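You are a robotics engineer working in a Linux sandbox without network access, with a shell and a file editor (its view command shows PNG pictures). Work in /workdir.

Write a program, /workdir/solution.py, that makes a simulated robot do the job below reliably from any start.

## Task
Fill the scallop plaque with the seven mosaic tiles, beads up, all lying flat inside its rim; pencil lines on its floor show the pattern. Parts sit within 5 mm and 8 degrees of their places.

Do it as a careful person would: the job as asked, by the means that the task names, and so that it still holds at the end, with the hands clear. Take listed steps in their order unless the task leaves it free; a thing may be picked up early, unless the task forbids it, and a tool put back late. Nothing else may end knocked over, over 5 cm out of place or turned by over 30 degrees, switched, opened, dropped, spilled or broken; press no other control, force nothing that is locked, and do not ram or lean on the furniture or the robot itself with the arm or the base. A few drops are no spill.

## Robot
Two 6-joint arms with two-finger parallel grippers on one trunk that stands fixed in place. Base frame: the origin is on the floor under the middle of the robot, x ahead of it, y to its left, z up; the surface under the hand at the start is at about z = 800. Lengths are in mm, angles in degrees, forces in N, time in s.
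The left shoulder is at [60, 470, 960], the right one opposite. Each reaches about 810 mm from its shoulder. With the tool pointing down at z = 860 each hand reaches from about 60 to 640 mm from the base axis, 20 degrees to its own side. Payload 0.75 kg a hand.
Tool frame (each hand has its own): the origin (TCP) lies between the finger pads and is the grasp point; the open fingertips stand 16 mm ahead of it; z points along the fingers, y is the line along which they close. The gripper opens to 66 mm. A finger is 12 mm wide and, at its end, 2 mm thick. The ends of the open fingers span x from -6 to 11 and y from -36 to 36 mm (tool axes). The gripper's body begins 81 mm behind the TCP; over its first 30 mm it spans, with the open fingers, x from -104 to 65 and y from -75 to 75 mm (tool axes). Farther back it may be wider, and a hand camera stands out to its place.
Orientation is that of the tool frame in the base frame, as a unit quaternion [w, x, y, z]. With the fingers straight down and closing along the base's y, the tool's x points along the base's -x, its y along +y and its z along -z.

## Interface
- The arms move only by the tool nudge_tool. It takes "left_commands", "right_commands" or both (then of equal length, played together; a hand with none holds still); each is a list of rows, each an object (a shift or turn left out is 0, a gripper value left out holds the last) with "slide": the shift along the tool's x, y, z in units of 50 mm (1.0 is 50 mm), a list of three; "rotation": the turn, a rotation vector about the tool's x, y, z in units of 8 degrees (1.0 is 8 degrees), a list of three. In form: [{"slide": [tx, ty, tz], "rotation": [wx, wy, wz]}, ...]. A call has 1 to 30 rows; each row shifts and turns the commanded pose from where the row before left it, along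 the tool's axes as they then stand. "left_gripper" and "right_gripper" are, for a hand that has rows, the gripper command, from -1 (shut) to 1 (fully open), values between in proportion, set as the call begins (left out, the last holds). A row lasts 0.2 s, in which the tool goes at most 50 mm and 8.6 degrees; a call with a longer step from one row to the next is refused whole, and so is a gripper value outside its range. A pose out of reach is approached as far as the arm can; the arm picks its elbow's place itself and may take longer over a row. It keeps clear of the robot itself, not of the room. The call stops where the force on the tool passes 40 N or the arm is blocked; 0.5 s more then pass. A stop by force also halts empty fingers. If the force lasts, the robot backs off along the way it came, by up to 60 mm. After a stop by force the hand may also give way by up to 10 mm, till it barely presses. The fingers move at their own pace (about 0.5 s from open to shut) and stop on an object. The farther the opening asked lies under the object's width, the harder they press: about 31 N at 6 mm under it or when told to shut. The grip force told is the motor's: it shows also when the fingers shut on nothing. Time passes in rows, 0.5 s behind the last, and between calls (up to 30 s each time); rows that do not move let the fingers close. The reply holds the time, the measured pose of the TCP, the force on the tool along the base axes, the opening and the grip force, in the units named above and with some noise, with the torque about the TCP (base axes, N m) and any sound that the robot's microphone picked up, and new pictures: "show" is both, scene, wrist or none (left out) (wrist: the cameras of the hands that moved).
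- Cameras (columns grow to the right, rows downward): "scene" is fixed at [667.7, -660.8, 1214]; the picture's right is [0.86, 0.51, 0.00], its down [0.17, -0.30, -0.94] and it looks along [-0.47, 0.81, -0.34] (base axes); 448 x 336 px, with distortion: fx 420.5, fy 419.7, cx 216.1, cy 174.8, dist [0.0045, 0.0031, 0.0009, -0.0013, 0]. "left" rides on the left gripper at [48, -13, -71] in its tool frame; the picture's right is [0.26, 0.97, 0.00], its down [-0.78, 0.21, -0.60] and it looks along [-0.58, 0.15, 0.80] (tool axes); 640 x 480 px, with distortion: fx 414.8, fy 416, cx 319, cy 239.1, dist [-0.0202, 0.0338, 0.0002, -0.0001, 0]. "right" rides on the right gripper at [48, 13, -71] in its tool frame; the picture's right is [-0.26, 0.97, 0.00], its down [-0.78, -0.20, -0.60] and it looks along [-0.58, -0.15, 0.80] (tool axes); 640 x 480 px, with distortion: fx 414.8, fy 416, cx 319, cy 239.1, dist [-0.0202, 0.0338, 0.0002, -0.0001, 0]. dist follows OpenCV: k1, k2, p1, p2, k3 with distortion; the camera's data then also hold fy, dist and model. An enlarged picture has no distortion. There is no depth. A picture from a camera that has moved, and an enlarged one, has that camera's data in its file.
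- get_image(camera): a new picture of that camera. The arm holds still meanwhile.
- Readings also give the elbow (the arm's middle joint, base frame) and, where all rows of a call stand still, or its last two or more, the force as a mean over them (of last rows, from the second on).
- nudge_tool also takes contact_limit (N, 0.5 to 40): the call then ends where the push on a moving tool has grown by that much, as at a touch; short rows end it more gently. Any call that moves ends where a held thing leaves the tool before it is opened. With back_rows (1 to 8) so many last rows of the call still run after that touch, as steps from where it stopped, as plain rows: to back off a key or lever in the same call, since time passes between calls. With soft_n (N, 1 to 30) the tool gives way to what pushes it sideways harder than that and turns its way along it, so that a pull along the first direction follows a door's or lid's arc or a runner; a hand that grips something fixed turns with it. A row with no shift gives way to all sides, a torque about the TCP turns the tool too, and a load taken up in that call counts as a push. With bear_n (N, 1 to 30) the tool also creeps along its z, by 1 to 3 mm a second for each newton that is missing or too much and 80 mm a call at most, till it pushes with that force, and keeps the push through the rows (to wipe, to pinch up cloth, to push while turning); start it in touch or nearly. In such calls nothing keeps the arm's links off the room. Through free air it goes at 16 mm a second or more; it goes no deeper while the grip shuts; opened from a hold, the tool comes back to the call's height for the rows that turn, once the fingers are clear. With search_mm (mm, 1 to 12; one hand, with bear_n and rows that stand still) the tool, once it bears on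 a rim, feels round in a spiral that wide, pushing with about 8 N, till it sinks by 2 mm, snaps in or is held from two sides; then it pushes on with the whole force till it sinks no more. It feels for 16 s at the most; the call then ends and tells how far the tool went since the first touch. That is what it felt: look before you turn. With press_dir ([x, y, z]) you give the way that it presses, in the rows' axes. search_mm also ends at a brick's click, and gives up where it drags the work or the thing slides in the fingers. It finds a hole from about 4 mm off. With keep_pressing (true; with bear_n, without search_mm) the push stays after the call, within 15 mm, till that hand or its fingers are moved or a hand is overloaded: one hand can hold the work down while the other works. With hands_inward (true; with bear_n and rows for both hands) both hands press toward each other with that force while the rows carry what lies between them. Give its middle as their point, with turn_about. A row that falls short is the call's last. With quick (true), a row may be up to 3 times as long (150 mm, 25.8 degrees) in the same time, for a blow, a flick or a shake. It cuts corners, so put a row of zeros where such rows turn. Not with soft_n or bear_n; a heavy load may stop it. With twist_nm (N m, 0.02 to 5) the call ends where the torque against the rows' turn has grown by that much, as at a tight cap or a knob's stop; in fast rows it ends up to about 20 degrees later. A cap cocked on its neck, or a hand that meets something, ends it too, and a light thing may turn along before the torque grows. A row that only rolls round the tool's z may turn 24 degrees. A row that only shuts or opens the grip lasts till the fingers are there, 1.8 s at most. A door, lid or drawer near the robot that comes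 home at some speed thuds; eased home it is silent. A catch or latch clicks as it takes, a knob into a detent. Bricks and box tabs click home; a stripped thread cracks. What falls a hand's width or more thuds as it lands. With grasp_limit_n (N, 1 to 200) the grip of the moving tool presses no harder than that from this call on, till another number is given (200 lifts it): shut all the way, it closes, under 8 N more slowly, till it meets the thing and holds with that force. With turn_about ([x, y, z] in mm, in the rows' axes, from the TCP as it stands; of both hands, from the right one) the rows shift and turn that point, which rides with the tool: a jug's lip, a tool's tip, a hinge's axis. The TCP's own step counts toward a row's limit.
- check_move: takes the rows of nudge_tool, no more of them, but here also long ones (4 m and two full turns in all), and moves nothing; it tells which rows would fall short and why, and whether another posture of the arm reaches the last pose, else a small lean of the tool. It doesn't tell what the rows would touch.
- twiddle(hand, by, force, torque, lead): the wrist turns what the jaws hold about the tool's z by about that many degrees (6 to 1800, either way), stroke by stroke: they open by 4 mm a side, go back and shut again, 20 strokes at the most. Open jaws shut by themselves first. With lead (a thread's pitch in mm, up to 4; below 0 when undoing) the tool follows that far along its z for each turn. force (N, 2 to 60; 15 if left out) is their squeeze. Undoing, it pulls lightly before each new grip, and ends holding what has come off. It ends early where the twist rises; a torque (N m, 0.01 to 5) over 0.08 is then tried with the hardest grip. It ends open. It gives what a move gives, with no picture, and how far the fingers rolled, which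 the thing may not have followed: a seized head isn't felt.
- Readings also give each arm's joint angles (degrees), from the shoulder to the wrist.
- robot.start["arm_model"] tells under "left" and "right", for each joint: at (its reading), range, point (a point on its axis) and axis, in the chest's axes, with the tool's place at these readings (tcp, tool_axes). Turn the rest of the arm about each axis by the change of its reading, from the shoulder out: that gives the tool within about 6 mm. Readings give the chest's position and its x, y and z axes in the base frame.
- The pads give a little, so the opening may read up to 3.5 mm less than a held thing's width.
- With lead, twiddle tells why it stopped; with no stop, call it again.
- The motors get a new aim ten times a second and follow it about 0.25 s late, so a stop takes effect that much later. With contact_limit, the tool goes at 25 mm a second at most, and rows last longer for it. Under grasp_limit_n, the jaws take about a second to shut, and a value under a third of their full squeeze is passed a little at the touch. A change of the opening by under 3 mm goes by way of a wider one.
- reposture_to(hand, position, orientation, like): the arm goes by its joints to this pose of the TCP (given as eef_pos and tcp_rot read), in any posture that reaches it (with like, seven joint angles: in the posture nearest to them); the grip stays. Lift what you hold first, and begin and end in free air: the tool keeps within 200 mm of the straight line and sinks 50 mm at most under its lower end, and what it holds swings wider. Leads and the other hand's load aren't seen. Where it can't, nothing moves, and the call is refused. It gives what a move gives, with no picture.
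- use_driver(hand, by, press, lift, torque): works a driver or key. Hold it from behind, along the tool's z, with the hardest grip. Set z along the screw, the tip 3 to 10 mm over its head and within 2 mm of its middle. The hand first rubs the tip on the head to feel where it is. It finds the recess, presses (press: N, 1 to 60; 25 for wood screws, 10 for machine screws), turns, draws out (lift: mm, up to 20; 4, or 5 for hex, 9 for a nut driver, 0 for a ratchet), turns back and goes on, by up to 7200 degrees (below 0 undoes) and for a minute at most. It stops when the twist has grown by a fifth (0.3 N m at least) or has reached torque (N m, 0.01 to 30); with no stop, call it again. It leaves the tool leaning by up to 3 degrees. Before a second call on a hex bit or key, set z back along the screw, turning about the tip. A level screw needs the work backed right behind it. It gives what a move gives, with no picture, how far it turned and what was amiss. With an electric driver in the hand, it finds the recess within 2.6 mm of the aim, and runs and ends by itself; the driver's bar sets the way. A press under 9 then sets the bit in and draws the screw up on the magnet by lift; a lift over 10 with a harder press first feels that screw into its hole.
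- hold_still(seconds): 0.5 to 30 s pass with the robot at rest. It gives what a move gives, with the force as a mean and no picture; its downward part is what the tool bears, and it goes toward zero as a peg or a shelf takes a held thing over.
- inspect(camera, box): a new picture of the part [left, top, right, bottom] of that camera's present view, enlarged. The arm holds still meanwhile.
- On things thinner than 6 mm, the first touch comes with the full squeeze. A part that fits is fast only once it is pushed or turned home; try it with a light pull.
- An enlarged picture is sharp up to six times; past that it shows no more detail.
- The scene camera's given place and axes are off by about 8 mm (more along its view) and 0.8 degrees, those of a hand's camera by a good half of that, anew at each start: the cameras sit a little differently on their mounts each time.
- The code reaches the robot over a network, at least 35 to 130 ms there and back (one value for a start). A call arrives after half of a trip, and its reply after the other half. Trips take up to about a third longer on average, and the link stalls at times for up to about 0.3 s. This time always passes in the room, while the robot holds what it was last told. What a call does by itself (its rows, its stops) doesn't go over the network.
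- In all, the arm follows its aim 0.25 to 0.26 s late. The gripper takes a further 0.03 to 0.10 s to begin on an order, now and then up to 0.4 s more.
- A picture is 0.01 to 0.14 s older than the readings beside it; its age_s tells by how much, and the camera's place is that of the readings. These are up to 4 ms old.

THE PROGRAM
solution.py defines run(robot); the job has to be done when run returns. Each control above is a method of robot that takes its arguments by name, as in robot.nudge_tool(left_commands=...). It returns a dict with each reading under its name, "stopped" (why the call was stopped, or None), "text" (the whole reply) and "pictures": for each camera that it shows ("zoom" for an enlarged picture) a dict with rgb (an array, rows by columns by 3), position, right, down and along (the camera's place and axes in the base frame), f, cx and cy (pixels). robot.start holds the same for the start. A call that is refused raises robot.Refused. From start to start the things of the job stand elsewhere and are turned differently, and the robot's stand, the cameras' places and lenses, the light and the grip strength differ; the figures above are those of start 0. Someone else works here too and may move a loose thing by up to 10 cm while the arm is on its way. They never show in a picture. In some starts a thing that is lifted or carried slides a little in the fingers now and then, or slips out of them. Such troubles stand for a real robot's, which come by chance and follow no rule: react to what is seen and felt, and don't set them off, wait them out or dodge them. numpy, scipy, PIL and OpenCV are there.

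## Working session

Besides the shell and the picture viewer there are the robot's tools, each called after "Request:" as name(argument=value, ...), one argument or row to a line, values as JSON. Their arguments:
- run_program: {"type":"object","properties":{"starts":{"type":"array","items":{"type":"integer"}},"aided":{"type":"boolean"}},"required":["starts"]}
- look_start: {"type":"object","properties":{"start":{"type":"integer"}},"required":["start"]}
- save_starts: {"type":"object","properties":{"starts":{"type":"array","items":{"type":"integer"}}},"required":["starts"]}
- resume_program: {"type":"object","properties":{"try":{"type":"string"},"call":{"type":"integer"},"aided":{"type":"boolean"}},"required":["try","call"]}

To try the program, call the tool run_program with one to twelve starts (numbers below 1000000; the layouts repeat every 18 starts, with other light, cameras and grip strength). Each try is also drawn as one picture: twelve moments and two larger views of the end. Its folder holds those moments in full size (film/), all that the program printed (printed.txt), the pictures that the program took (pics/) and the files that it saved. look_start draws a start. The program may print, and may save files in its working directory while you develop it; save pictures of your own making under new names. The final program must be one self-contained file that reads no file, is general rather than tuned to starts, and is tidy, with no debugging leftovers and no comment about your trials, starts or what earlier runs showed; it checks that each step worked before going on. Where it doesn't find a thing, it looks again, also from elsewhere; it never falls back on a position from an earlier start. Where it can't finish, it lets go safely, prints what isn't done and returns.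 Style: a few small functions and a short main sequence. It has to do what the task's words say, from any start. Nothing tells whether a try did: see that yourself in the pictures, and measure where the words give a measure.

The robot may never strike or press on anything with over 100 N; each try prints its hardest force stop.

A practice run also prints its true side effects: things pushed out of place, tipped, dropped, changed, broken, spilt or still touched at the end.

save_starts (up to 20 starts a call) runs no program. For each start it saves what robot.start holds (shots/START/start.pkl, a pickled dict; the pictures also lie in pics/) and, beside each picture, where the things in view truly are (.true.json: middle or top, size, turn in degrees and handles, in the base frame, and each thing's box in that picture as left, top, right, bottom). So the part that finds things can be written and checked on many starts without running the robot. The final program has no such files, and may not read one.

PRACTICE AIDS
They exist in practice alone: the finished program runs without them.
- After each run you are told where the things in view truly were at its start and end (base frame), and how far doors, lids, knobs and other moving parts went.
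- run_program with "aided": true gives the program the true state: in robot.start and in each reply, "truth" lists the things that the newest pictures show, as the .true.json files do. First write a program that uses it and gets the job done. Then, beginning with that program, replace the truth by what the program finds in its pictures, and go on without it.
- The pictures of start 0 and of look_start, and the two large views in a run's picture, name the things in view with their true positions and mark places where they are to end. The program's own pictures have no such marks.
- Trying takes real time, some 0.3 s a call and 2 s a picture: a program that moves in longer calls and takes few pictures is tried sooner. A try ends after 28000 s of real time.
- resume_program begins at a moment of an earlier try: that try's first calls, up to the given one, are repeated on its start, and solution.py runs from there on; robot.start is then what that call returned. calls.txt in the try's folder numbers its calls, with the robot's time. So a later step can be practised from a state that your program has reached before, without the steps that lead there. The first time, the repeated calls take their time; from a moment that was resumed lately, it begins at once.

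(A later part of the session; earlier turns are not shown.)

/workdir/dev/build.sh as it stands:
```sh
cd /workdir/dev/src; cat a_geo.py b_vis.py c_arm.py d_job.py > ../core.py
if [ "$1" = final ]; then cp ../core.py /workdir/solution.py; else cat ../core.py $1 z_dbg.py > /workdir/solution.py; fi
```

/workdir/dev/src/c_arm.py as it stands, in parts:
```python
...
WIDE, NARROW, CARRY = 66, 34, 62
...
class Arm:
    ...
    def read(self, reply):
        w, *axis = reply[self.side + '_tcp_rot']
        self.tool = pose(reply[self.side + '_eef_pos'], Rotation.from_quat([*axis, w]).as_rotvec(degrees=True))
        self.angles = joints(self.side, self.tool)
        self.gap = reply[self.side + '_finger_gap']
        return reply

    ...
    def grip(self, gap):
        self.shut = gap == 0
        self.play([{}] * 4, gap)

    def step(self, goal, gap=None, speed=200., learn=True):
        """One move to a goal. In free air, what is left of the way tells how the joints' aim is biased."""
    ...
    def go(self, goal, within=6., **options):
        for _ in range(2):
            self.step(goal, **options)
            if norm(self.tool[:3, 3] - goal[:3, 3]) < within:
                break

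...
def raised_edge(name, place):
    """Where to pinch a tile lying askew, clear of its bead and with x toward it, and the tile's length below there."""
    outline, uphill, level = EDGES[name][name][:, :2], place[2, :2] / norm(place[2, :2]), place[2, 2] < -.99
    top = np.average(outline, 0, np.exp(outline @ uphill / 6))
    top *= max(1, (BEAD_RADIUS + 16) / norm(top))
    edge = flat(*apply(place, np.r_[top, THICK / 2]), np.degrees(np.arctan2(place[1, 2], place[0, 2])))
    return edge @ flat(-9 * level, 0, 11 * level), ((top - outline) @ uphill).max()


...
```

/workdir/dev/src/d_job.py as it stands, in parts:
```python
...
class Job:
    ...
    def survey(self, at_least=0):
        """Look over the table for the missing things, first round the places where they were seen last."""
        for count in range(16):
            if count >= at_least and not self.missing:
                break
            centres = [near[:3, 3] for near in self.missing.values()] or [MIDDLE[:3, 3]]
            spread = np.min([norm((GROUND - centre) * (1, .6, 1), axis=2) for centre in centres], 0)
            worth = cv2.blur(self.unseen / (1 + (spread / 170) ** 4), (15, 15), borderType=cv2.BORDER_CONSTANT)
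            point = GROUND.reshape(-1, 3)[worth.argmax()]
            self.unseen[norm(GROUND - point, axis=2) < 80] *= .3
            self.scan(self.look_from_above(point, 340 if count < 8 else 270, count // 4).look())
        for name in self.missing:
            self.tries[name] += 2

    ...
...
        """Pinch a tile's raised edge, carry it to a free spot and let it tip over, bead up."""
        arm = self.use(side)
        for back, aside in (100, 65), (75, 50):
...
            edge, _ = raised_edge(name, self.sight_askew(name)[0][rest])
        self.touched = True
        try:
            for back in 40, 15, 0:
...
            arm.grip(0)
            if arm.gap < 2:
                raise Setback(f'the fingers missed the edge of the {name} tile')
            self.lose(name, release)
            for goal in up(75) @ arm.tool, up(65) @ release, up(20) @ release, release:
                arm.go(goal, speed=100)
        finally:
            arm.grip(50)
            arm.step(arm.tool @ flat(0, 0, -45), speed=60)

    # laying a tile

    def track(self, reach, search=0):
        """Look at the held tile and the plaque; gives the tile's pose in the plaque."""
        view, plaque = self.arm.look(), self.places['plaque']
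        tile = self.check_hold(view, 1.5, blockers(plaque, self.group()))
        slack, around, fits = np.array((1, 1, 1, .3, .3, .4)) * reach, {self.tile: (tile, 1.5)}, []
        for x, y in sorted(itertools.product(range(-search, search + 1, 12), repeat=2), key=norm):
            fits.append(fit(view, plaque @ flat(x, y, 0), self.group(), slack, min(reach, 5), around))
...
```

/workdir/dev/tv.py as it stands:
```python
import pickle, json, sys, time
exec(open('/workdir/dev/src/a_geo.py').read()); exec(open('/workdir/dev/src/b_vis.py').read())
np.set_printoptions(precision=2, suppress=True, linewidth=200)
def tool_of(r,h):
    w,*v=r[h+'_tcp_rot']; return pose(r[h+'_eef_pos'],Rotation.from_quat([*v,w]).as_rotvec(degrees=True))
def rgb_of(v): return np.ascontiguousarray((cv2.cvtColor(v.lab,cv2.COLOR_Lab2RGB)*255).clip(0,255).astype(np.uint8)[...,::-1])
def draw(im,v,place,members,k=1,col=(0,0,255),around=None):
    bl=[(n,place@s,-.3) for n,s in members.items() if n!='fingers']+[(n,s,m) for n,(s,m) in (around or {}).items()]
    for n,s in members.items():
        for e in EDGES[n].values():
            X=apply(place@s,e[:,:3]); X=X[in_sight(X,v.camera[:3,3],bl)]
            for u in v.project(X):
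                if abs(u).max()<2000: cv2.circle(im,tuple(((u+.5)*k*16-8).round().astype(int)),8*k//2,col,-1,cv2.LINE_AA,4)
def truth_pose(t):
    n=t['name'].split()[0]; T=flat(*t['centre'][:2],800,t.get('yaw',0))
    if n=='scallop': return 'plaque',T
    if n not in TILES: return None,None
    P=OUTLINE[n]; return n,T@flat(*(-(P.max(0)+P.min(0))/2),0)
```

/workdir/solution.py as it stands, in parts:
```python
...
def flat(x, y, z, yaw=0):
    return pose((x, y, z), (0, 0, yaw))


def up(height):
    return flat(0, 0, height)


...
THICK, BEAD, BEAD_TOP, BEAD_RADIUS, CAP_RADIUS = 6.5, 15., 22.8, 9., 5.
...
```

```bash
cd /workdir/runs; for r in 021_start4; do echo == $r; grep -E "DROP|TURN|RIGHTING|SETBACK|ROUTE|TEXT" $r/trace.txt | grep -v "SETBACK.*not where" | cut -c1-190 | tail -48; done;  for r in 021_start10 021_start13 021_start16; do echo == $r; grep -E "TURN|RIGHTING|SETBACK|TEXT" $r/trace.txt | grep -v "SETBACK.*not where" | grep -v dropped | cut -c1-190; done
```

```text
== 021_start4
[567 839] DROP orange [326.5 168.2 898.7]
[569 842] SETBACK dropped
[581 859] TURN orange
[589 880] RIGHTING orange slope 122 misfits [0.8 0.8 0.8 0.6] edge [310.1 211.4 832.1 -35. ] left 35 [ 0. -0. -1.] release [369.  237.  844.3]
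[614 916] ROUTE orange [348.  234.4 792.6   0.6   2.3  89.3] 198 cost 3.9 left 300 0 None
[657 968] ROUTE green [482.1 110.6 796.    1.    4.   44.9] 223 cost 4.0 left 45 9 None
[676 998] DROP green [341.6 164.8 902.9]
[678 1001] SETBACK dropped
[691 1022] TURN green
[700 1044] RIGHTING green slope 131 misfits [1.3 0.5 0.5 0.6] edge [ 352.4  257.   827.5 -125. ] left 35 [ 0.  0. -1.] release [413.  241.  847.5]
[731 1090] TURN green
[733 1094] SETBACK the green tile is nowhere to be seen
[745 1114] TURN green
[748 1120] SETBACK the green tile is nowhere to be seen
[757 1134] TURN green
[759 1137] SETBACK the green tile is nowhere to be seen
[762 1140] ROUTE green [ 327.4 -177.6  798.5   16.5  -41.1   27.8] 221 cost 8.5 right 75 17 [250. -80. 800.  -0.  -0. -90.]
[774 1171] TURN green
[783 1194] RIGHTING green slope 131 misfits [0.3 0.3 0.5 0.4] edge [ 329.6 -156.5  835.8   35. ] right 35 [ 0.  0. -1.] release [ 369.  -137.   847.5]
[807 1228] ROUTE green [ 367.  -135.2  796.4    1.2    0.9   30. ] 217 cost 8.4 right 300 0 [ 250.  -80.  800.   -0.   -0. -150.]
[840 1280] ROUTE green [ 250.6  -78.1  802.3    0.5    0.2 -149.9] 217 cost 3.9 left 105 -9 None
[885 1336] ROUTE pink [238.3 282.8 801.9   0.6   2.8  71.4] 250 cost 3.5 left 315 0 None
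[903 1363] DROP pink [398.9  55.7 897.7]
[905 1366] SETBACK dropped
[917 1383] TURN pink
[926 1402] RIGHTING pink slope 131 misfits [0.6 0.5 0.5 0.6] edge [461.8 106.5 830.5 -95. ] left 35 [ 0.   0.4 -0.9] release [492.4  20.4 849. ]
[956 1448] TURN pink
[958 1451] SETBACK the pink tile is nowhere to be seen
[968 1465] TURN pink
[970 1467] SETBACK the pink tile is nowhere to be seen
[980 1483] TURN pink
[982 1486] SETBACK the pink tile is nowhere to be seen
[995 1510] TURN pink
[997 1514] SETBACK the pink tile is nowhere to be seen
[1008 1532] TURN pink
[1010 1535] SETBACK the pink tile is nowhere to be seen
[1020 1552] TURN pink
[1022 1554] SETBACK the pink tile is nowhere to be seen
[1032 1574] TURN pink
[1034 1576] SETBACK the pink tile is nowhere to be seen
[1043 1585] TURN pink
[1045 1587] SETBACK the pink tile is nowhere to be seen
[1054 1596] TURN pink
[1056 1599] SETBACK the pink tile is nowhere to be seen
[1065 1607] TURN pink
[1067 1610] SETBACK the pink tile is nowhere to be seen
[1076 1618] TURN pink
[1078 1621] SETBACK the pink tile is nowhere to be seen
== 021_start10
[82 129] TURN yellow
[91 151] RIGHTING yellow slope 122 misfits [0.3 0.2 0.6 0.3] edge [525.6  96.3 835.8  -5. ] left 5 [ 0.  -0.4 -0.9] release [568.5  18.1 844.4]
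[268 384] TURN teal
[279 410] RIGHTING teal slope 124 misfits [0.5 5.7 0.7 5.1] edge [ 544.8  -30.1  860.9 -155. ] right 35 [ 0. -0. -1.] release [ 552.1 -102.4  845.5]
[602 863] TURN purple
[604 865] SETBACK the purple tile is nowhere to be seen
[616 885] TURN purple
[624 904] RIGHTING purple slope 127 misfits [0.1 0.1 0.2 0.1] edge [391.2 -43.5 833.8 100. ] left 35 [ 0. -0. -1.] release [ 347.6 -102.1  846. ]
[761 1092] TURN orange
[771 1121] RIGHTING orange slope 127 misfits [2.3 1.4 0.7 1.5] edge [ 451.2  -30.7  837.9 -150. ] right 35 [ 0. -0. -1.] release [453.1 -99.4 849.2]
[913 1310] TURN green
[921 1328] RIGHTING green slope 131 misfits [0.5 0.6 0.4 0.7] edge [563.5 140.8 843.7 125. ] left 35 [ 0. -0. -1.] release [550.6 196.9 847.5]
[1022 1463] TURN pink
[1030 1485] RIGHTING pink slope 136 misfits [1.4 0.4 0.6 0.6] edge [489.1 238.2 837.2 170. ] left 25 [ 0.  0. -1.] release [513. 301. 852.]
[1040 1497] SETBACK the fingers missed the edge of the pink tile
[1056 1518] TURN pink
[1064 1532] RIGHTING pink slope 138 misfits [1.3 0.9 0.6 0.5] edge [ 481.9  277.3  836.2 -130. ] left 35 [ 0.  0. -1.] release [432.1 342.4 850.2]
== 021_start13
[43 74] TURN yellow
[52 95] RIGHTING yellow slope 180 misfits [1.  0.1 0.4 0.6] edge [ 482.   103.9  822.1 -175. ] left 35 [ 0.  0. -1.] release [253.1 139.4 843.7]
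[279 408] TEXT stopped in row 9 (left hand): the held thing left the tool; the commanded pose is now the measured one []
[280 409] SETBACK the left arm was stopped: stopped in row 9 (left hand): the held thing left the tool; the commanded pose is now the measured one
[319 467] TURN blue
[327 484] RIGHTING blue slope 125 misfits [0.3 0.3 0.6 0.2] edge [307.2 -95.  834.  105. ] right 35 [ 0. -0. -1.] release [ 253.1 -119.4  847. ]
[419 607] TEXT stopped in row 4 (right hand): the held thing left the tool; the commanded pose is now the measured one []
[420 608] SETBACK the right arm was stopped: stopped in row 4 (right hand): the held thing left the tool; the commanded pose is now the measured one
[443 644] SETBACK the purple tile does not sit in the fingers
[451 657] SETBACK the purple tile needs another grasp
[520 760] TURN orange
[528 779] RIGHTING orange slope 122 misfits [1.  0.5 0.9 0.4] edge [383.7 162.5 838.2   5. ] left 35 [ 0. -0. -1.] release [409.  237.  844.3]
[685 992] TURN green
[704 1028] TURN green
[734 1081] TEXT stopped in row 6 (left hand): the held thing left the tool; the commanded pose is now the measured one []
[735 1082] SETBACK the left arm was stopped: stopped in row 6 (left hand): the held thing left the tool; the commanded pose is now the measured one
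[853 1241] TURN purple
[861 1256] RIGHTING purple slope 127 misfits [1.2 0.4 0.6 0.8] edge [443.4 163.5 834.6 -70. ] left 25 [ 0.  0. -1.] release [373.  241.  847.3]
[933 1352] SETBACK the green tile needs another grasp
== 021_start16
[75 118] TURN yellow
[195 281] TURN teal
[203 298] RIGHTING teal slope 124 misfits [0.4 0.2 0.3 0.2] edge [ 432.2   34.1  835.5 -170. ] right 35 [ 0. -0. -1.] release [433.1 -39.4 845.5]
[307 446] TURN blue
[315 467] RIGHTING blue slope 180 misfits [0.4 0.3 0.1 0.2] edge [438.8 182.7 829.  180. ] left 35 [ 0.  0. -1.] release [433.  241.  843.7]
[481 695] TURN purple
[489 714] RIGHTING purple slope 127 misfits [1.  0.7 0.4 0.6] edge [ 424.5  177.2  832.7 -135. ] left 35 [ 0.  0. -1.] release [433.  261.  847.3]
[614 873] TURN orange
[623 892] RIGHTING orange slope 122 misfits [2.6 0.4 0.4 1. ] edge [468.7 104.4 826.4 135. ] left 25 [ 0. -0. -1.] release [489.   17.  844.3]
[727 1029] SETBACK the green tile needs another grasp
[729 1034] SETBACK the green tile needs another grasp
[773 1103] TURN green
[785 1129] SETBACK the green tile needs another grasp
[819 1176] TURN pink
[827 1196] RIGHTING pink slope 131 misfits [0.2 0.1 0.1 0.1] edge [439.1  80.1 836.3 145. ] left 25 [ 0.  0. -1.] release [473. 141. 848.]
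[910 1306] TURN green
```

```bash
cd /workdir/dev; for rg in 700,724 926,950; do awk -v r=$rg 'BEGIN{split(r,a,",")} {n=substr($1,2)+0} n>=a[1]&&n<=a[2]' ../runs/021_start4/trace.txt | grep -v "not where" | cut -c1-100; done; python3 ov.py 021_start4 4 708 710 715 717 720 722 934 936 941 943 945 947 plain
```

```text
[700 1044]  OVER green [358.8 275.  811.1] slope 131 dir -125 misfit 0.6
[700 1044] RIGHTING green slope 131 misfits [1.3 0.5 0.5 0.6] edge [ 352.4  257.   827.5 -125. ] lef
[701 1048]       step l [335.9 262.2 948.4] err [-0.5  0.7 -0.4] [-0.3  0.1 -0.4] bias [0.12, 0.07, 
[702 1048]  OVER green [355.8 282.8 815.7] slope 131 dir -120 misfit 1.3
[703 1050]       step l [339.5 269.  922.6] err [0.2 0.4 1.8] [-0.   0.2  0. ] bias [0.09, 0.12, 0.1
[704 1050]  OVER green [348.8 275.7 822.1] slope 75 dir 45 misfit 0.4
[705 1053]       step l [340.5 243.9 866.5] err [-1.9 -0.8  1.8] [-0.1  0.2  0.1] bias [0.13, 0.17, 
[706 1054]       step l [348.7 255.7 846. ] err [-0.4 -0.5  0.3] [-0.3 -0.   0.1] bias [0.14, 0.19, 
[707 1056]       step l [353.6 262.7 833.7] err [ 1.4 -0.8 -0.2] [-0.3 -0.   0.1] bias [0.11, 0.17, 
[710 1058]       grip 0 7.2
[711 1060]       step l [357.6 265.2 909.4] err [-1.1  0.2 -1.5] [-0.2  0.1  0.1] bias [0.11, 0.19, 
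[712 1064]       step l [413.  241.  912.5] err [ 5.5  0.7 14. ] [-0.3 -2.  -0. ] bias [0.07, 0.48, 
[713 1065]       step l [413.  241.  912.5] err [-0.6  1.1 -2.3] [ 0.3  0.5 -0. ] bias [0.06, 0.42, 
[714 1067]       step l [413.  241.  867.5] err [-0.7  1.3 -2.9] [ 0.6  0.6 -0.1] bias [0.06, 0.33, 
[715 1068]       step l [413.  241.  847.5] err [-0.7  1.2 -1.4] [0.3 0.1 0.4] bias [0.06, 0.34, 0.3
[718 1070]       grip 50 50.0
[719 1073]       step l [411.1 264.2 882.3] err [-0.4  0.8 -2.3] [-0.1  0.1 -0.1] bias [0.02, 0.29, 
[721 1078]       step l [ 310.3   73.9 1031.5] err [-3.4  0.4 -2.7] [ 0.   0.4 -0.2] bias [0.06, 0.3
[723 1078]  locate plaque [313.7  80.7 798.2  -2.2   1.5 -72.6] [(np.float64(0.78), 1480)]
[723 1078] LAID teal [ 1.2 -0.4  0.3] 0.2; orange [ 0.3 -0.1 -0.8] 0.2; blue [ 0.5  0.2 -0.5] 0.1; y
[724 1082]       step l [ 410.   239.5 1071.2] err [-2.4 -0.2  1.7] [-0.2  0.2 -0.5] bias [0.08, 0.4
[926 1402]  OVER pink [464.7 124.9 813.9] slope 131 dir -100 misfit 0.6
[926 1402] RIGHTING pink slope 131 misfits [0.6 0.5 0.5 0.6] edge [461.8 106.5 830.5 -95. ] left 35 
[927 1407]       step l [404.4 115.7 937.8] err [-0.9 -0.   1.3] [-0.1  0.3 -0.1] bias [0.15, -0.08,
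[928 1407]  OVER pink [452.3 123.3 817.7] slope 75 dir 70 misfit 0.6
[929 1409]       step l [416.8 122.2 911.2] err [-1.8  1.   2.4] [-0.2  0.3 -0.1] bias [0.15, 0.05, 
[930 1409]  OVER pink [439.7 128.  823.3] slope 60 dir 80 misfit 1.1
[931 1412]       step l [445.6  94.7 860.6] err [-2.6  0.4  1.6] [-0.1  0.1  0.1] bias [0.18, 0.15, 
[932 1413]       step l [457.2 106.8 842. ] err [-0.9 -1.2  2.3] [-0.2  0.2 -0.1] bias [0.2, 0.2, 0.
[933 1415]       step l [464.2 114.  830.9] err [-0.1 -0.3 -1.4] [ 0.   0.4 -0. ] bias [0.19, 0.15, 
[936 1417]       grip 0 8.0
[937 1419]       step l [467.9 116.1 907.5] err [-0.4 -0.1 -3.8] [-0.  -0.2  0.2] bias [0.19, 0.11, 
[938 1423]       step l [492.4  20.4 914. ] err [-0.4  1.7 -2.5] [ 0.7 -0.1  0.1] bias [0.2, 0.11, 0
[939 1424]       step l [492.4  20.4 869. ] err [-0.2  2.6 -0.5] [ 0.3 -0.1  0.3] bias [0.2, 0.19, 0
[940 1426]       step l [492.4  20.4 849. ] err [1.4 1.7 2.2] [ 0.2 -0.1  0.4] bias [0.2, 0.25, 0.01
[943 1428]       grip 50 50.4
[944 1431]       step l [486.   48.6 884.3] err [ 0.7  2.7 -3.6] [ 0.6  0.2 -0.1] bias [0.16, 0.2, 0
[946 1435]       step l [ 312.    76.9 1031.5] err [-0.1 -1.1  0.4] [-0.2  0.1  0.1] bias [0.16, 0.1
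[948 1435]  locate plaque [313.6  80.4 798.4  -1.6   1.5 -72.6] [(np.float64(0.77), 1629)]
[948 1435] LAID teal [ 0.3 -0.   0.5] 0.3; green [ 1.7  0.  -0.2] 0.1; orange [ 1.  -0.2 -0.3] 0.0; 
[949 1440]       step l [ 434.1  116.9 1045.5] err [-1.1 -1.3 -1.9] [ 0.   0.2 -0.2] bias [0.18, 0.1
```

View /workdir/dev/v.png

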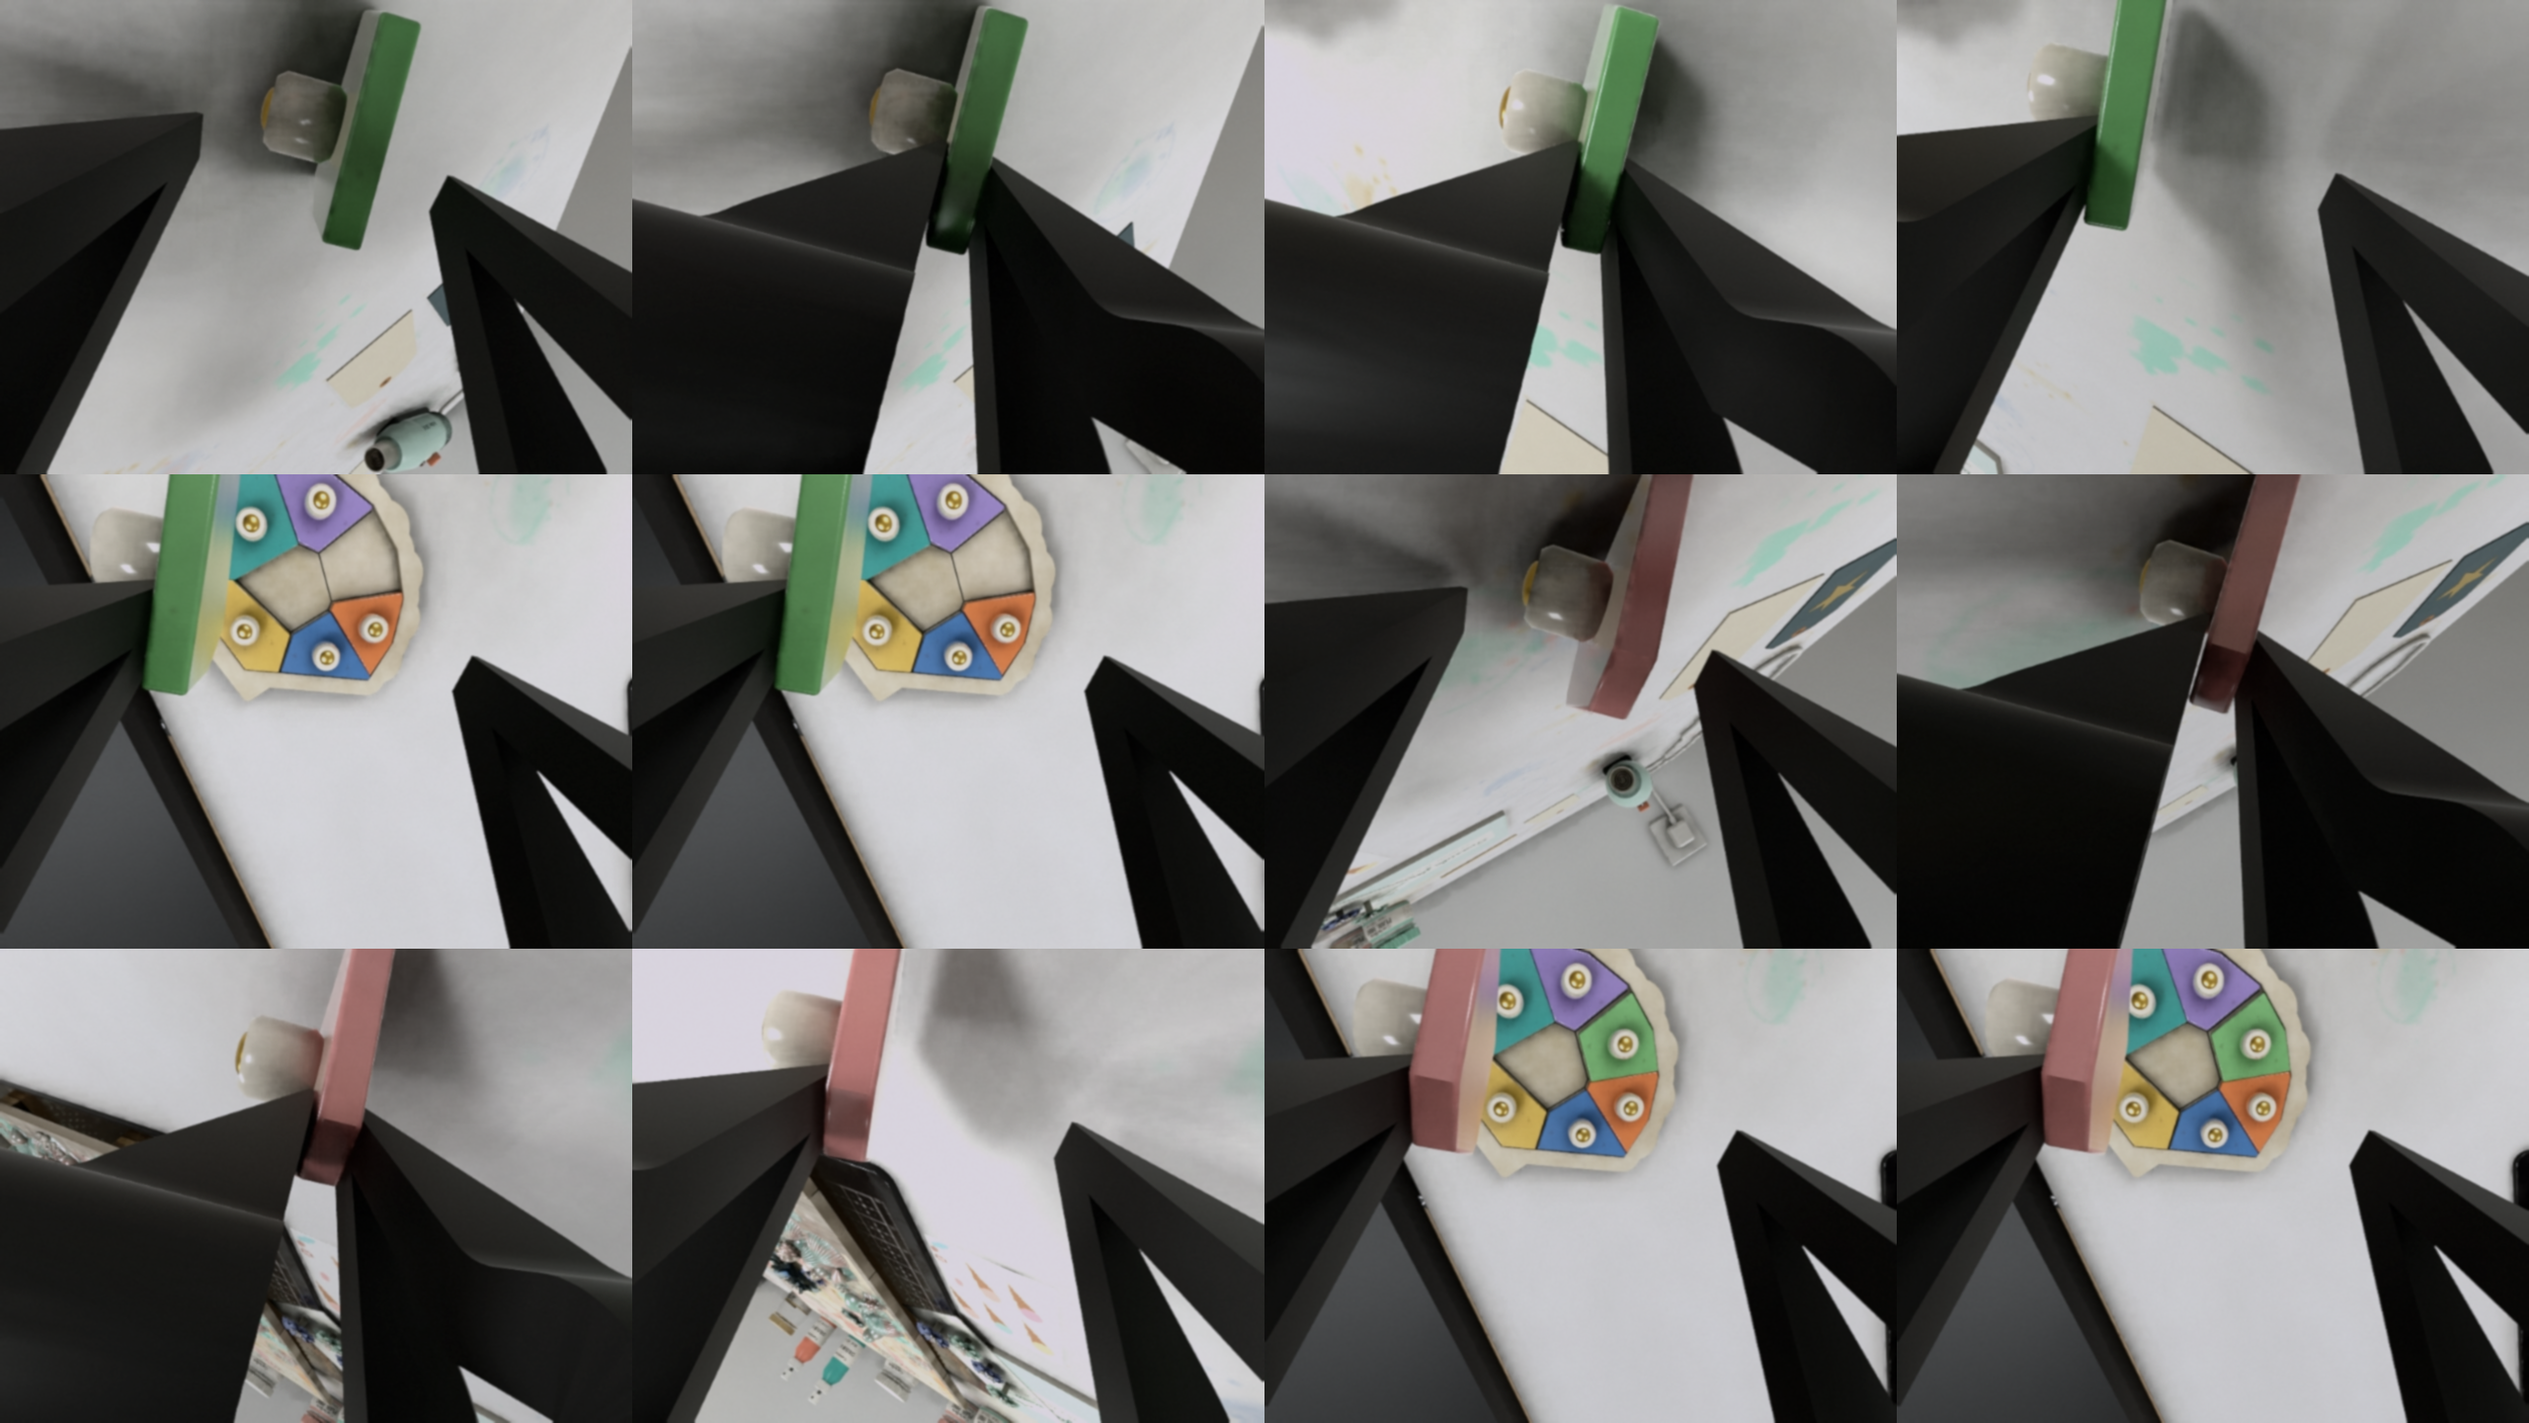

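```bash
cd /workdir/dev; python3 - <<'EOF'
p='src/c_arm.py'; s=open(p).read()
s=s.replace("top *= max(1, (BEAD_RADIUS + 16) / norm(top))","top *= max(1, (BEAD_RADIUS + 18) / norm(top))")
open(p,'w').write(s)
p='src/d_job.py'; s=open(p).read()
old=s[s.index("            for goal in up(75) @ arm.tool, up(65) @ release"):s.index("    # laying a tile")]
print(old)
s=s.replace(old,'''            for goal in up(75) @ arm.tool, up(65) @ release, up(20) @ release, release:
                arm.go(goal, speed=100)
            arm.grip(NARROW)
            arm.step(up(-16) @ release, speed=60, learn=False)     # the table frees a tile that clings to a finger
        finally:
            arm.grip(50)
            arm.step(arm.tool @ flat(0, 0, -45), speed=60)

''')
open(p,'w').write(s)
EOF
sh build.sh x_flip.py; sed -i 's/for count in range(16):/for count in range(4):/' ../solution.py; python3 -c "import ast;ast.parse(open('../solution.py').read())"; grep -n "def turn_over" -A26 src/d_job.py
```

```text
            for goal in up(75) @ arm.tool, up(65) @ release, up(20) @ release, release:
                arm.go(goal, speed=100)
        finally:
            arm.grip(50)
            arm.step(arm.tool @ flat(0, 0, -45), speed=60)


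227:    def turn_over(self, name, rest, edge, side, lean, attitude, release):
228-        """Pinch a tile's raised edge, carry it to a free spot and let it tip over, bead up."""
229-        arm = self.use(side)
230-        for back, aside in (100, 65), (75, 50):
231-            arm.travel(pinch(edge, lean, attitude, back, aside))
232-            edge, _ = raised_edge(name, self.sight_askew(name)[0][rest])
233-        self.touched = True
234-        try:
235-            for back in 40, 15, 0:
236-                arm.go(pinch(edge, lean, attitude, back), gap=54, speed=100)
237-            arm.grip(0)
238-            if arm.gap < 2:
239-                raise Setback(f'the fingers missed the edge of the {name} tile')
240-            self.lose(name, release)
241-            for goal in up(75) @ arm.tool, up(65) @ release, up(20) @ release, release:
242-                arm.go(goal, speed=100)
243-            arm.grip(NARROW)
244-            arm.step(up(-16) @ release, speed=60, learn=False)     # the table frees a tile that clings to a finger
245-        finally:
246-            arm.grip(50)
247-            arm.step(arm.tool @ flat(0, 0, -45), speed=60)
248-
249-    # laying a tile
250-
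251-    def track(self, reach, search=0):
252-        """Look at the held tile and the plaque; gives the tile's pose in the plaque."""
253-        view, plaque = self.arm.look(), self.places['plaque']
```

Request:
run_program(
  starts=[4,1,2,5],
)

```text
start 4: the program ran to its end; ended at 1694 s after 1140 calls; force stops 1, the hardest at 40 N; side effects: none; picture: runs/022_start4/film.png
truly, at the start (base frame, mm): scallop plaque middle [322.0, 81.0, 811.0], turned -75.0 degrees; yellow mosaic tile middle [266.0, -170.0, 812.0], turned -61.0 degrees; teal mosaic tile middle [389.0, -270.0, 812.0], turned -50.0 degrees; pink mosaic tile middle [255.0, 290.0, 812.0], turned 70.0 degrees; blue mosaic tile middle [411.0, 267.0, 812.0], turned -160.0 degrees; purple mosaic tile middle [362.0, -119.0, 812.0], turned 133.0 degrees; green mosaic tile middle [501.0, 114.0, 812.0], turned 41.0 degrees; orange mosaic tile middle [478.0, 350.0, 812.0], turned 90.0 degrees; cream chipboard tag middle [605.0, 250.0, 801.0], turned -94.0 degrees
truly, at the end (base frame, mm): scallop plaque middle [325.0, 84.0, 811.0], turned -72.0 degrees; yellow mosaic tile middle [284.0, 70.0, 828.0], turned -72.0 degrees; teal mosaic tile middle [300.0, 130.0, 828.0], turned -72.0 degrees; pink mosaic tile middle [318.0, 85.0, 828.0], turned -72.0 degrees; blue mosaic tile middle [323.0, 29.0, 828.0], turned -72.0 degrees; purple mosaic tile middle [351.0, 135.0, 828.0], turned -72.0 degrees; green mosaic tile middle [367.0, 83.0, 828.0], turned -72.0 degrees; orange mosaic tile middle [370.0, 46.0, 828.0], turned -72.0 degrees; glue cap middle [510.0, -500.0, 813.0], turned -90.0 degrees; bottle of craft glue middle [576.0, -586.0, 887.0], turned -70.0 degrees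; silver filigree bead middle [592.0, -488.0, 828.0], turned 137.0 degrees; pearl middle [594.0, -511.0, 825.0], turned -19.0 degrees; pearl middle [594.0, -524.0, 827.0], turned 66.0 degrees; pearl middle [597.0, -500.0, 824.0], turned -10.0 degrees; pearl middle [608.0, -496.0, 829.0], turned 18.0 degrees; pearl middle [606.0, -522.0, 827.0], turned 71.0 degrees
truly, parts that move: switch of the heat tool slides from 0 (shut) to 10 (open) mm: 0 at the start, 0 to 0 on the way, 0 at the end
dropped
the yellow tile is not where it was
the fingers missed the edge of the yellow tile
dropped
the teal tile is not where it was
the teal tile needs another grasp
dropped
the teal tile is not where it was
dropped
the blue tile is not where it was
the blue tile is not where it was
the blue tile is not where it was
the blue tile is not where it was
dropped
the purple tile is not where it was
dropped
the purple tile is not where it was
the right arm was stopped: stopped in row 1 (right hand): the force on the tool passed its limit at 40 N (the readings are from after the stop); the commanded pose is now the measured one
dropped
the orange tile is not where it was
the orange tile needs another grasp
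dropped
the green tile is not where it was
dropped
the pink tile is not where it was
the fingers do not get round the bead of the blue tile
All seven tiles are laid.
calls 1140 robot s 1694.4 real s 2299 cpu 201

start 1: the program ran to its end; ended at 1286 s after 936 calls; force stops 0; side effects: none; picture: runs/022_start1/film.png
truly, at the start (base frame, mm): scallop plaque middle [459.0, 196.0, 811.0], turned -99.0 degrees; yellow mosaic tile middle [467.0, -23.0, 812.0], turned -56.0 degrees; teal mosaic tile middle [349.0, -114.0, 812.0], turned 90.0 degrees; pink mosaic tile middle [366.0, 369.0, 812.0], turned 76.0 degrees; blue mosaic tile middle [521.0, 362.0, 812.0], turned -10.0 degrees; purple mosaic tile middle [345.0, 5.0, 812.0], turned 106.0 degrees; green mosaic tile middle [314.0, 218.0, 812.0], turned 152.0 degrees; orange mosaic tile middle [531.0, 454.0, 812.0], turned -57.0 degrees; dark tag with a powdered star middle [655.0, 445.0, 801.0], turned -81.0 degrees; cream chipboard tag middle [655.0, 350.0, 801.0], turned -94.0 degrees; printed sheet of ice creams middle [712.0, 67.0, 801.0], its own corners [[663.0, 109.0, 800.0], [661.0, 29.0, 800.0], [761.0, 26.0, 800.0], [763.0, 106.0, 800.0]], 100% lying open; pale pink flower middle [748.0, -115.0, 827.0], turned -90.0 degrees
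truly, at the end (base frame, mm): scallop plaque middle [460.0, 196.0, 811.0], turned -99.0 degrees; yellow mosaic tile middle [416.0, 203.0, 828.0], turned -99.0 degrees; teal mosaic tile middle [457.0, 250.0, 828.0], turned -99.0 degrees; pink mosaic tile middle [454.0, 200.0, 828.0], turned -99.0 degrees; blue mosaic tile middle [431.0, 149.0, 828.0], turned -99.0 degrees; purple mosaic tile middle [505.0, 231.0, 828.0], turned -99.0 degrees; green mosaic tile middle [496.0, 176.0, 828.0], turned -99.0 degrees; orange mosaic tile middle [481.0, 141.0, 828.0], turned -100.0 degrees; glue cap middle [560.0, -400.0, 813.0], turned -90.0 degrees; bottle of craft glue middle [626.0, -486.0, 887.0], turned -70.0 degrees; wide flat brush middle [603.0, -598.0, 804.0], turned -9.0 degrees; round brush middle [596.0, -617.0, 803.0], turned -6.0 degrees; silver filigree bead middle [642.0, -388.0, 828.0], turned 137.0 degrees; pearl middle [647.0, -400.0, 824.0], turned -10.0 degrees; black brush in the water pot middle [668.0, -529.0, 863.0], turned 53.0 degrees; pearl middle [656.0, -422.0, 827.0], turned 71.0 degrees
truly, parts that move: switch of the heat tool slides from 0 (shut) to 10 (open) mm: 0 at the start, 0 to 0 on the way, 0 at the end
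dropped
the yellow tile is not where it was
the teal tile is not where it was
dropped
the teal tile is not where it was
dropped
the blue tile is not where it was
dropped
the blue tile is not where it was
dropped
the purple tile is not where it was
dropped
the orange tile is not where it was
dropped
the orange tile is not where it was
dropped
the green tile is not where it was
the green tile is not where it was
dropped
the pink tile is not where it was
All seven tiles are laid.
calls 935 robot s 1285.5 real s 1833 cpu 154

start 2: the program ran to its end; ended at 1221 s after 952 calls; force stops 1, the hardest at 44 N; side effects: none; picture: runs/022_start2/film.png
truly, at the start (base frame, mm): scallop plaque middle [302.0, 131.0, 811.0], turned -85.0 degrees; yellow mosaic tile middle [425.0, -114.0, 812.0], turned 172.0 degrees; teal mosaic tile middle [285.0, -145.0, 812.0], turned 116.0 degrees; pink mosaic tile middle [315.0, 357.0, 812.0], turned -175.0 degrees; blue mosaic tile middle [437.0, 304.0, 812.0], turned -32.0 degrees; purple mosaic tile middle [263.0, -30.0, 812.0], turned -145.0 degrees; green mosaic tile middle [479.0, 395.0, 812.0], turned 60.0 degrees; orange mosaic tile middle [473.0, 182.0, 812.0], turned -119.0 degrees; printed sheet of ice creams middle [662.0, -33.0, 801.0], its own corners [[613.0, 9.0, 800.0], [611.0, -71.0, 800.0], [711.0, -74.0, 800.0], [713.0, 6.0, 800.0]], 100% lying open; cream chipboard tag middle [605.0, 250.0, 801.0], turned -94.0 degrees
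truly, at the end (base frame, mm): scallop plaque middle [302.0, 131.0, 811.0], turned -85.0 degrees; yellow mosaic tile middle [258.0, 126.0, 828.0], turned -85.0 degrees; teal mosaic tile middle [286.0, 183.0, 828.0], turned -85.0 degrees; pink mosaic tile middle [295.0, 134.0, 828.0], turned -85.0 degrees; blue mosaic tile middle [287.0, 78.0, 828.0], turned -85.0 degrees; purple mosaic tile middle [337.0, 177.0, 828.0], turned -84.0 degrees; green mosaic tile middle [341.0, 122.0, 828.0], turned -85.0 degrees; orange mosaic tile middle [336.0, 83.0, 828.0], turned -85.0 degrees; glue cap middle [510.0, -500.0, 813.0], turned -90.0 degrees; bottle of craft glue middle [576.0, -586.0, 887.0], turned -70.0 degrees; silver filigree bead middle [592.0, -488.0, 828.0], turned 137.0 degrees; pearl middle [594.0, -511.0, 825.0], turned -19.0 degrees; pearl middle [594.0, -524.0, 827.0], turned 66.0 degrees; pearl middle [597.0, -500.0, 824.0], turned -10.0 degrees; pearl middle [608.0, -496.0, 829.0], turned 18.0 degrees; pearl middle [606.0, -522.0, 827.0], turned 71.0 degrees
dropped
the yellow tile is not where it was
the yellow tile is nowhere to be seen
the yellow tile is not where it was
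dropped
the teal tile is not where it was
dropped
the blue tile is not where it was
the left arm was stopped: stopped in row 4 (left hand): the force on the tool passed its limit at 44 N (the readings are from after the stop); the commanded pose is now the measured one
dropped
the blue tile is not where it was
dropped
the purple tile is not where it was
the purple tile is not where it was
dropped
the orange tile is not where it was
dropped
the orange tile is not where it was
dropped
the green tile is not where it was
dropped
the green tile is not where it was
dropped
the pink tile is not where it was
All seven tiles are laid.
calls 952 robot s 1221.2 real s 1820 cpu 164

start 5: the program ran to its end; ended at 1367 s after 1001 calls; force stops 0; side effects: none; picture: runs/022_start5/film.png
truly, at the start (base frame, mm): scallop plaque middle [362.0, 88.0, 811.0], turned -91.0 degrees; yellow mosaic tile middle [414.0, -119.0, 812.0], turned -82.0 degrees; teal mosaic tile middle [462.0, -237.0, 812.0], turned 23.0 degrees; pink mosaic tile middle [465.0, 238.0, 812.0], turned 162.0 degrees; blue mosaic tile middle [359.0, 307.0, 812.0], turned -47.0 degrees; purple mosaic tile middle [340.0, -178.0, 812.0], turned 89.0 degrees; green mosaic tile middle [578.0, 97.0, 812.0], turned -146.0 degrees; orange mosaic tile middle [299.0, 393.0, 812.0], turned -94.0 degrees; dark tag with a powdered star middle [655.0, 345.0, 801.0], turned -81.0 degrees; cream chipboard tag middle [655.0, 250.0, 801.0], turned -94.0 degrees; printed sheet of ice creams middle [712.0, -33.0, 801.0], its own corners [[663.0, 9.0, 800.0], [661.0, -71.0, 800.0], [761.0, -74.0, 800.0], [763.0, 6.0, 800.0]], 100% lying open
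truly, at the end (base frame, mm): scallop plaque middle [362.0, 88.0, 811.0], turned -91.0 degrees; yellow mosaic tile middle [318.0, 88.0, 828.0], turned -91.0 degrees; teal mosaic tile middle [353.0, 140.0, 828.0], turned -90.0 degrees; pink mosaic tile middle [357.0, 91.0, 828.0], turned -91.0 degrees; blue mosaic tile middle [341.0, 37.0, 828.0], turned -91.0 degrees; purple mosaic tile middle [402.0, 129.0, 828.0], turned -90.0 degrees; green mosaic tile middle [401.0, 75.0, 828.0], turned -91.0 degrees; orange mosaic tile middle [391.0, 37.0, 828.0], turned -91.0 degrees; glue cap middle [560.0, -500.0, 813.0], turned -90.0 degrees; bottle of craft glue middle [626.0, -586.0, 887.0], turned -70.0 degrees; silver filigree bead middle [642.0, -488.0, 828.0], turned 137.0 degrees; pearl middle [647.0, -500.0, 824.0], turned -10.0 degrees; pearl middle [658.0, -496.0, 829.0], turned 18.0 degrees; pearl middle [657.0, -486.0, 823.0], turned 36.0 degrees; pearl middle [656.0, -522.0, 827.0], turned 71.0 degrees; white bowl of pearls middle [660.0, -504.0, 828.0], turned -90.0 degrees
dropped
the yellow tile is not where it was
the yellow tile is not where it was
the yellow tile is not where it was
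dropped
the teal tile is not where it was
dropped
the blue tile is not where it was
dropped
the purple tile is not where it was
dropped
the purple tile is not where it was
dropped
the orange tile is not where it was
dropped
the green tile is not where it was
the fingers missed the edge of the green tile
the plaque is not where it was
dropped
the pink tile is not where it was
the yellow tile needs another grasp
All seven tiles are laid.
calls 1001 robot s 1367.1 real s 2053 cpu 208
```

```bash
cd /workdir/runs; for r in 022_start4 022_start2; do grep -B12 -A4 "TEXT stopped" $r/trace.txt | cut -c1-150; echo; done; for r in 022_start*; do echo $r; grep -A2 "grip 34" $r/trace.txt | grep -B1 "grip 50" | grep step | cut -c1-80; done
```

```text
[605 920]  OVER purple [413.8 -18.3 816.5] slope 180 dir -175 misfit 0.3
[605 920] SETBACK the purple tile is not where it was
[605 920] RIGHTING purple slope 180 misfits [0.3 0.1 0.1 0.4] edge [396.4 -14.2 824.3 165. ] right 35 [ 0. -0. -1.] release [353.1 -79.4 854.9]
[606 924]       step r [387.  -28.8 945.1] err [-1.4  0.2  1.7] [-0.1  0.6  0.2] bias [-0.33, -0.32, 0.66, -0.03, -0.59, -0.13] 65.6
[607 924]  OVER purple [414.  -20.2 814.9] slope 180 dir 165 misfit 0.4
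[608 926]       step r [390.2 -26.9 914.4] err [0.9 0.7 1.8] [0.1 0.1 0.4] bias [-0.31, -0.3, 0.7, -0.06, -0.57, -0.02] 65.6
[609 926]  OVER purple [415.1 -20.6 816.4] slope 180 dir -175 misfit 0.4
[610 928]       step r [375.1  -7.4 858.6] err [0.6 0.  4.2] [-0.   0.3  0.1] bias [-0.28, -0.24, 0.79, -0.16, -0.67, 0.14] 53.6
[611 930]       step r [388.9 -11.1 838.1] err [-2.5 -0.5  8. ] [ 0.  -0.1  0.6] bias [-0.32, 0.01, 0.62, -0.15, -0.69, 0.25] 53.2
[612 931]       step r [388.9 -11.1 838.1] err [-0.9  0.8  8. ] [0.5 0.  0.3] bias [-0.33, 0.22, 0.56, -0.22, -0.7, 0.34] 53.2
[613 933]       step r [397.2 -13.4 825.9] err [-3.3  6.7 19.7] [ 1.1 -0.9  1.1] bias [-0.47, 0.62, 0.55, -0.17, -0.76, 0.46] 52.8
[614 934]       step r [397.2 -13.4 825.9] err [-2.4  7.4 19.6] [ 1.2 -1.   1.1] bias [-0.6, 0.98, 0.6, -0.11, -0.81, 0.58] 52.4
[616 936] TEXT stopped in row 1 (right hand): the force on the tool passed its limit at 40 N (the readings are from after the stop); the commanded pos
[617 937] SETBACK the right arm was stopped: stopped in row 1 (right hand): the force on the tool passed its limit at 40 N (the readings are from afte
[620 938]       grip 50 49.2
[621 941]       step r [377.1 -11.5 872.8] err [  3.9  -4.3 -12.2] [-0.3  0.6 -0.5] bias [-0.46, 0.81, 0.48, -0.16, -0.61, 0.51] 49.6
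[623 943]       step r [381.  -15.8 887. ] err [ 1.7 -2.1 -9.7] [-0.4  0.4 -0.5] bias [-0.37, 0.62, 0.46, -0.19, -0.54, 0.43] 49.6

[318 432]  locate plaque [289.2 133.8 797.9  -2.5   2.2 -85.6] [(np.float64(0.95), 1228)]
[318 432] LAID yellow [1.3 0.8 0. ] 0.2; teal [-0.5 -0.   0. ] 0.3;
[319 435]       step l [ 329.9  219.5 1071.2] err [ 1.8 -0.4  1.1] [-0.2  0.1 -0. ] bias [-0.03, -0.02, 0.2, 0.05, -0.11, -0.08] 66.0
[320 435]  locate blue [329.5 226.9 793.2  -3.2   1.8 -88.9] [(np.float64(0.87), 145)]
[320 435] ROUTE blue [329.5 226.9 793.2  -3.2   1.8 -88.9] 121 cost 2.7 left 45 0 None
[321 438]       step l [321.5 243.  914.3] err [0.1 0.2 0.9] [-0.   0.3  0.2] bias [-0.06, -0.03, 0.26, 0.09, -0.2, -0.09] 66.0
[322 438]  locate blue [340.4 229.1 799.2  -2.3   1.1 -87.2] [(np.float64(0.85), 119)]
[323 440]       step l [343.6 227.4 859.6] err [ 1.3 -0.8  0.6] [ 0.1 -0.1 -0.1] bias [-0.05, -0.07, 0.34, 0.05, -0.26, -0.08] 66.0
[325 442]       step l [345.9 230.5 847.6] err [ 0.1  0.8 -0.5] [-0.1  0.  -0.1] bias [-0.08, -0.07, 0.31, 0.07, -0.22, -0.13] 34.0
[327 443]       step l [346.5 231.1 838.3] err [-0.7  0.4  1.3] [-0.1  0.  -0.2] bias [-0.08, -0.01, 0.28, 0.07, -0.24, -0.2] 34.0
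[329 445]       step l [346.6 231.5 831.8] err [-0.7  0.   7.7] [-0.  -0.1 -0.1] bias [-0.08, 0.21, 0.31, 0.07, -0.47, -0.19] 34.0
[331 447]       step l [346.7 231.5 827.7] err [-0.4 -0.1 11.9] [-0.3 -0.2 -0.7] bias [-0.08, 0.54, 0.36, 0.07, -0.8, -0.33] 34.0
[333 448] TEXT stopped in row 4 (left hand): the force on the tool passed its limit at 44 N (the readings are from after the stop); the commanded pose
[334 449] SETBACK the left arm was stopped: stopped in row 4 (left hand): the force on the tool passed its limit at 44 N (the readings are from after 
[334 449] ROUTE blue [343.7 232.9 801.1  -2.5   1.1 -86.5] 121 cost 3.7 left 105 0 None
[335 451]       step l [340.  236.1 887. ] err [-1.3  0.8 -4.1] [-0.1  0.   0.2] bias [-0.08, 0.51, 0.22, 0.1, -0.62, -0.33] 34.0
[336 454]       step l [329.2 228.5 922.6] err [-0.6  0.3 -4.5] [ 0.3 -0.2 -0.1] bias [-0.04, 0.45, 0.11, 0.03, -0.46, -0.29] 66.0

022_start1
[76 129]       step l [513.   41.  842.1] err [-1.2  2.2 -4.8] [0.8 0.4 0. ] bia
[269 388]       step l [512.1  22.4 831.2] err [ 0.4 -1.2  4. ] [-0.3 -0.3  0.2]
[547 755]       step l [549.6  57.6 832.6] err [ 0.7 -1.3  2.2] [-0.3 -0.3 -0.2]
[683 943]       step l [472.1 402.4 830. ] err [-1.   0.6 -0.7] [ 0.   0.4 -0.3]
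[881 1221]       step l [532.1 362.4 835.9] err [ 1.  -0.2  0.1] [-0.   0.   0.1
022_start2
[84 134]       step l [449.   37.  842.4] err [-0.4  0.5  1.3] [-0.   0.4 -0.3] 
[239 343]       step r [409.  -17.  835.1] err [ 0.8 -0.3 -0.9] [-0.1  0.2 -0.2]
[466 621]       step l [433.  261.  831.3] err [-1.   1.1  0.8] [ 0.3 -0.1  0.1]
[608 803]       step l [533. 121. 830.] err [ 0.8 -1.   4.5] [-0.5 -0.5 -0.2] bi
[858 1109]       step l [553.  141.  838.6] err [ 1.9 -1.   7.1] [-0.5 -0.2  0.2
022_start4
[108 188]       step l [473.    1.  840.2] err [ 1.4 -0.7  2.1] [-0.3 -0.2  0.5]
[285 437]       step l [453.  -19.  831.2] err [1.4 0.3 6.9] [-0.2 -0.5  0.5] bi
[665 1016]       step r [333.1 -79.4 831.8] err [1.2 0.4 5.2] [ 0.7 -0.6 -0.7] b
[914 1393]       step l [453.    1.  837.2] err [ 0.7 -0.8  4.5] [-0.6 -0.2  0.2
[1026 1554]       step l [433.  221.  833.8] err [ 0.9 -1.  -0.4] [-0.3 -0.1 -0.
022_start5
[181 292]       step l [547.6  17.9 835.1] err [-0.3  0.1  0.5] [ 0.2 -0.  -0.2]
[297 431]       step l [349.  257.  835.3] err [-0.2  0.2 -0.1] [-0.1  0.3 -0.4]
[541 739]       step l [333.  281.  830.7] err [-1.6  0.2 -0.3] [0.2 0.  0. ] bi
[690 950]       step l [572.1 102.4 835.6] err [1.  1.1 0.8] [ 0.1 -0.4  0.1] bi
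[876 1220]       step l [550.6 136.9 838.6] err [ 0.5  0.6 -2.2] [-0.   0.2  0. 
```

```bash
cd /workdir/dev; python3 ov.py 022_start2 3 322 324 326 328 330 332
```

```text
(no output)
```

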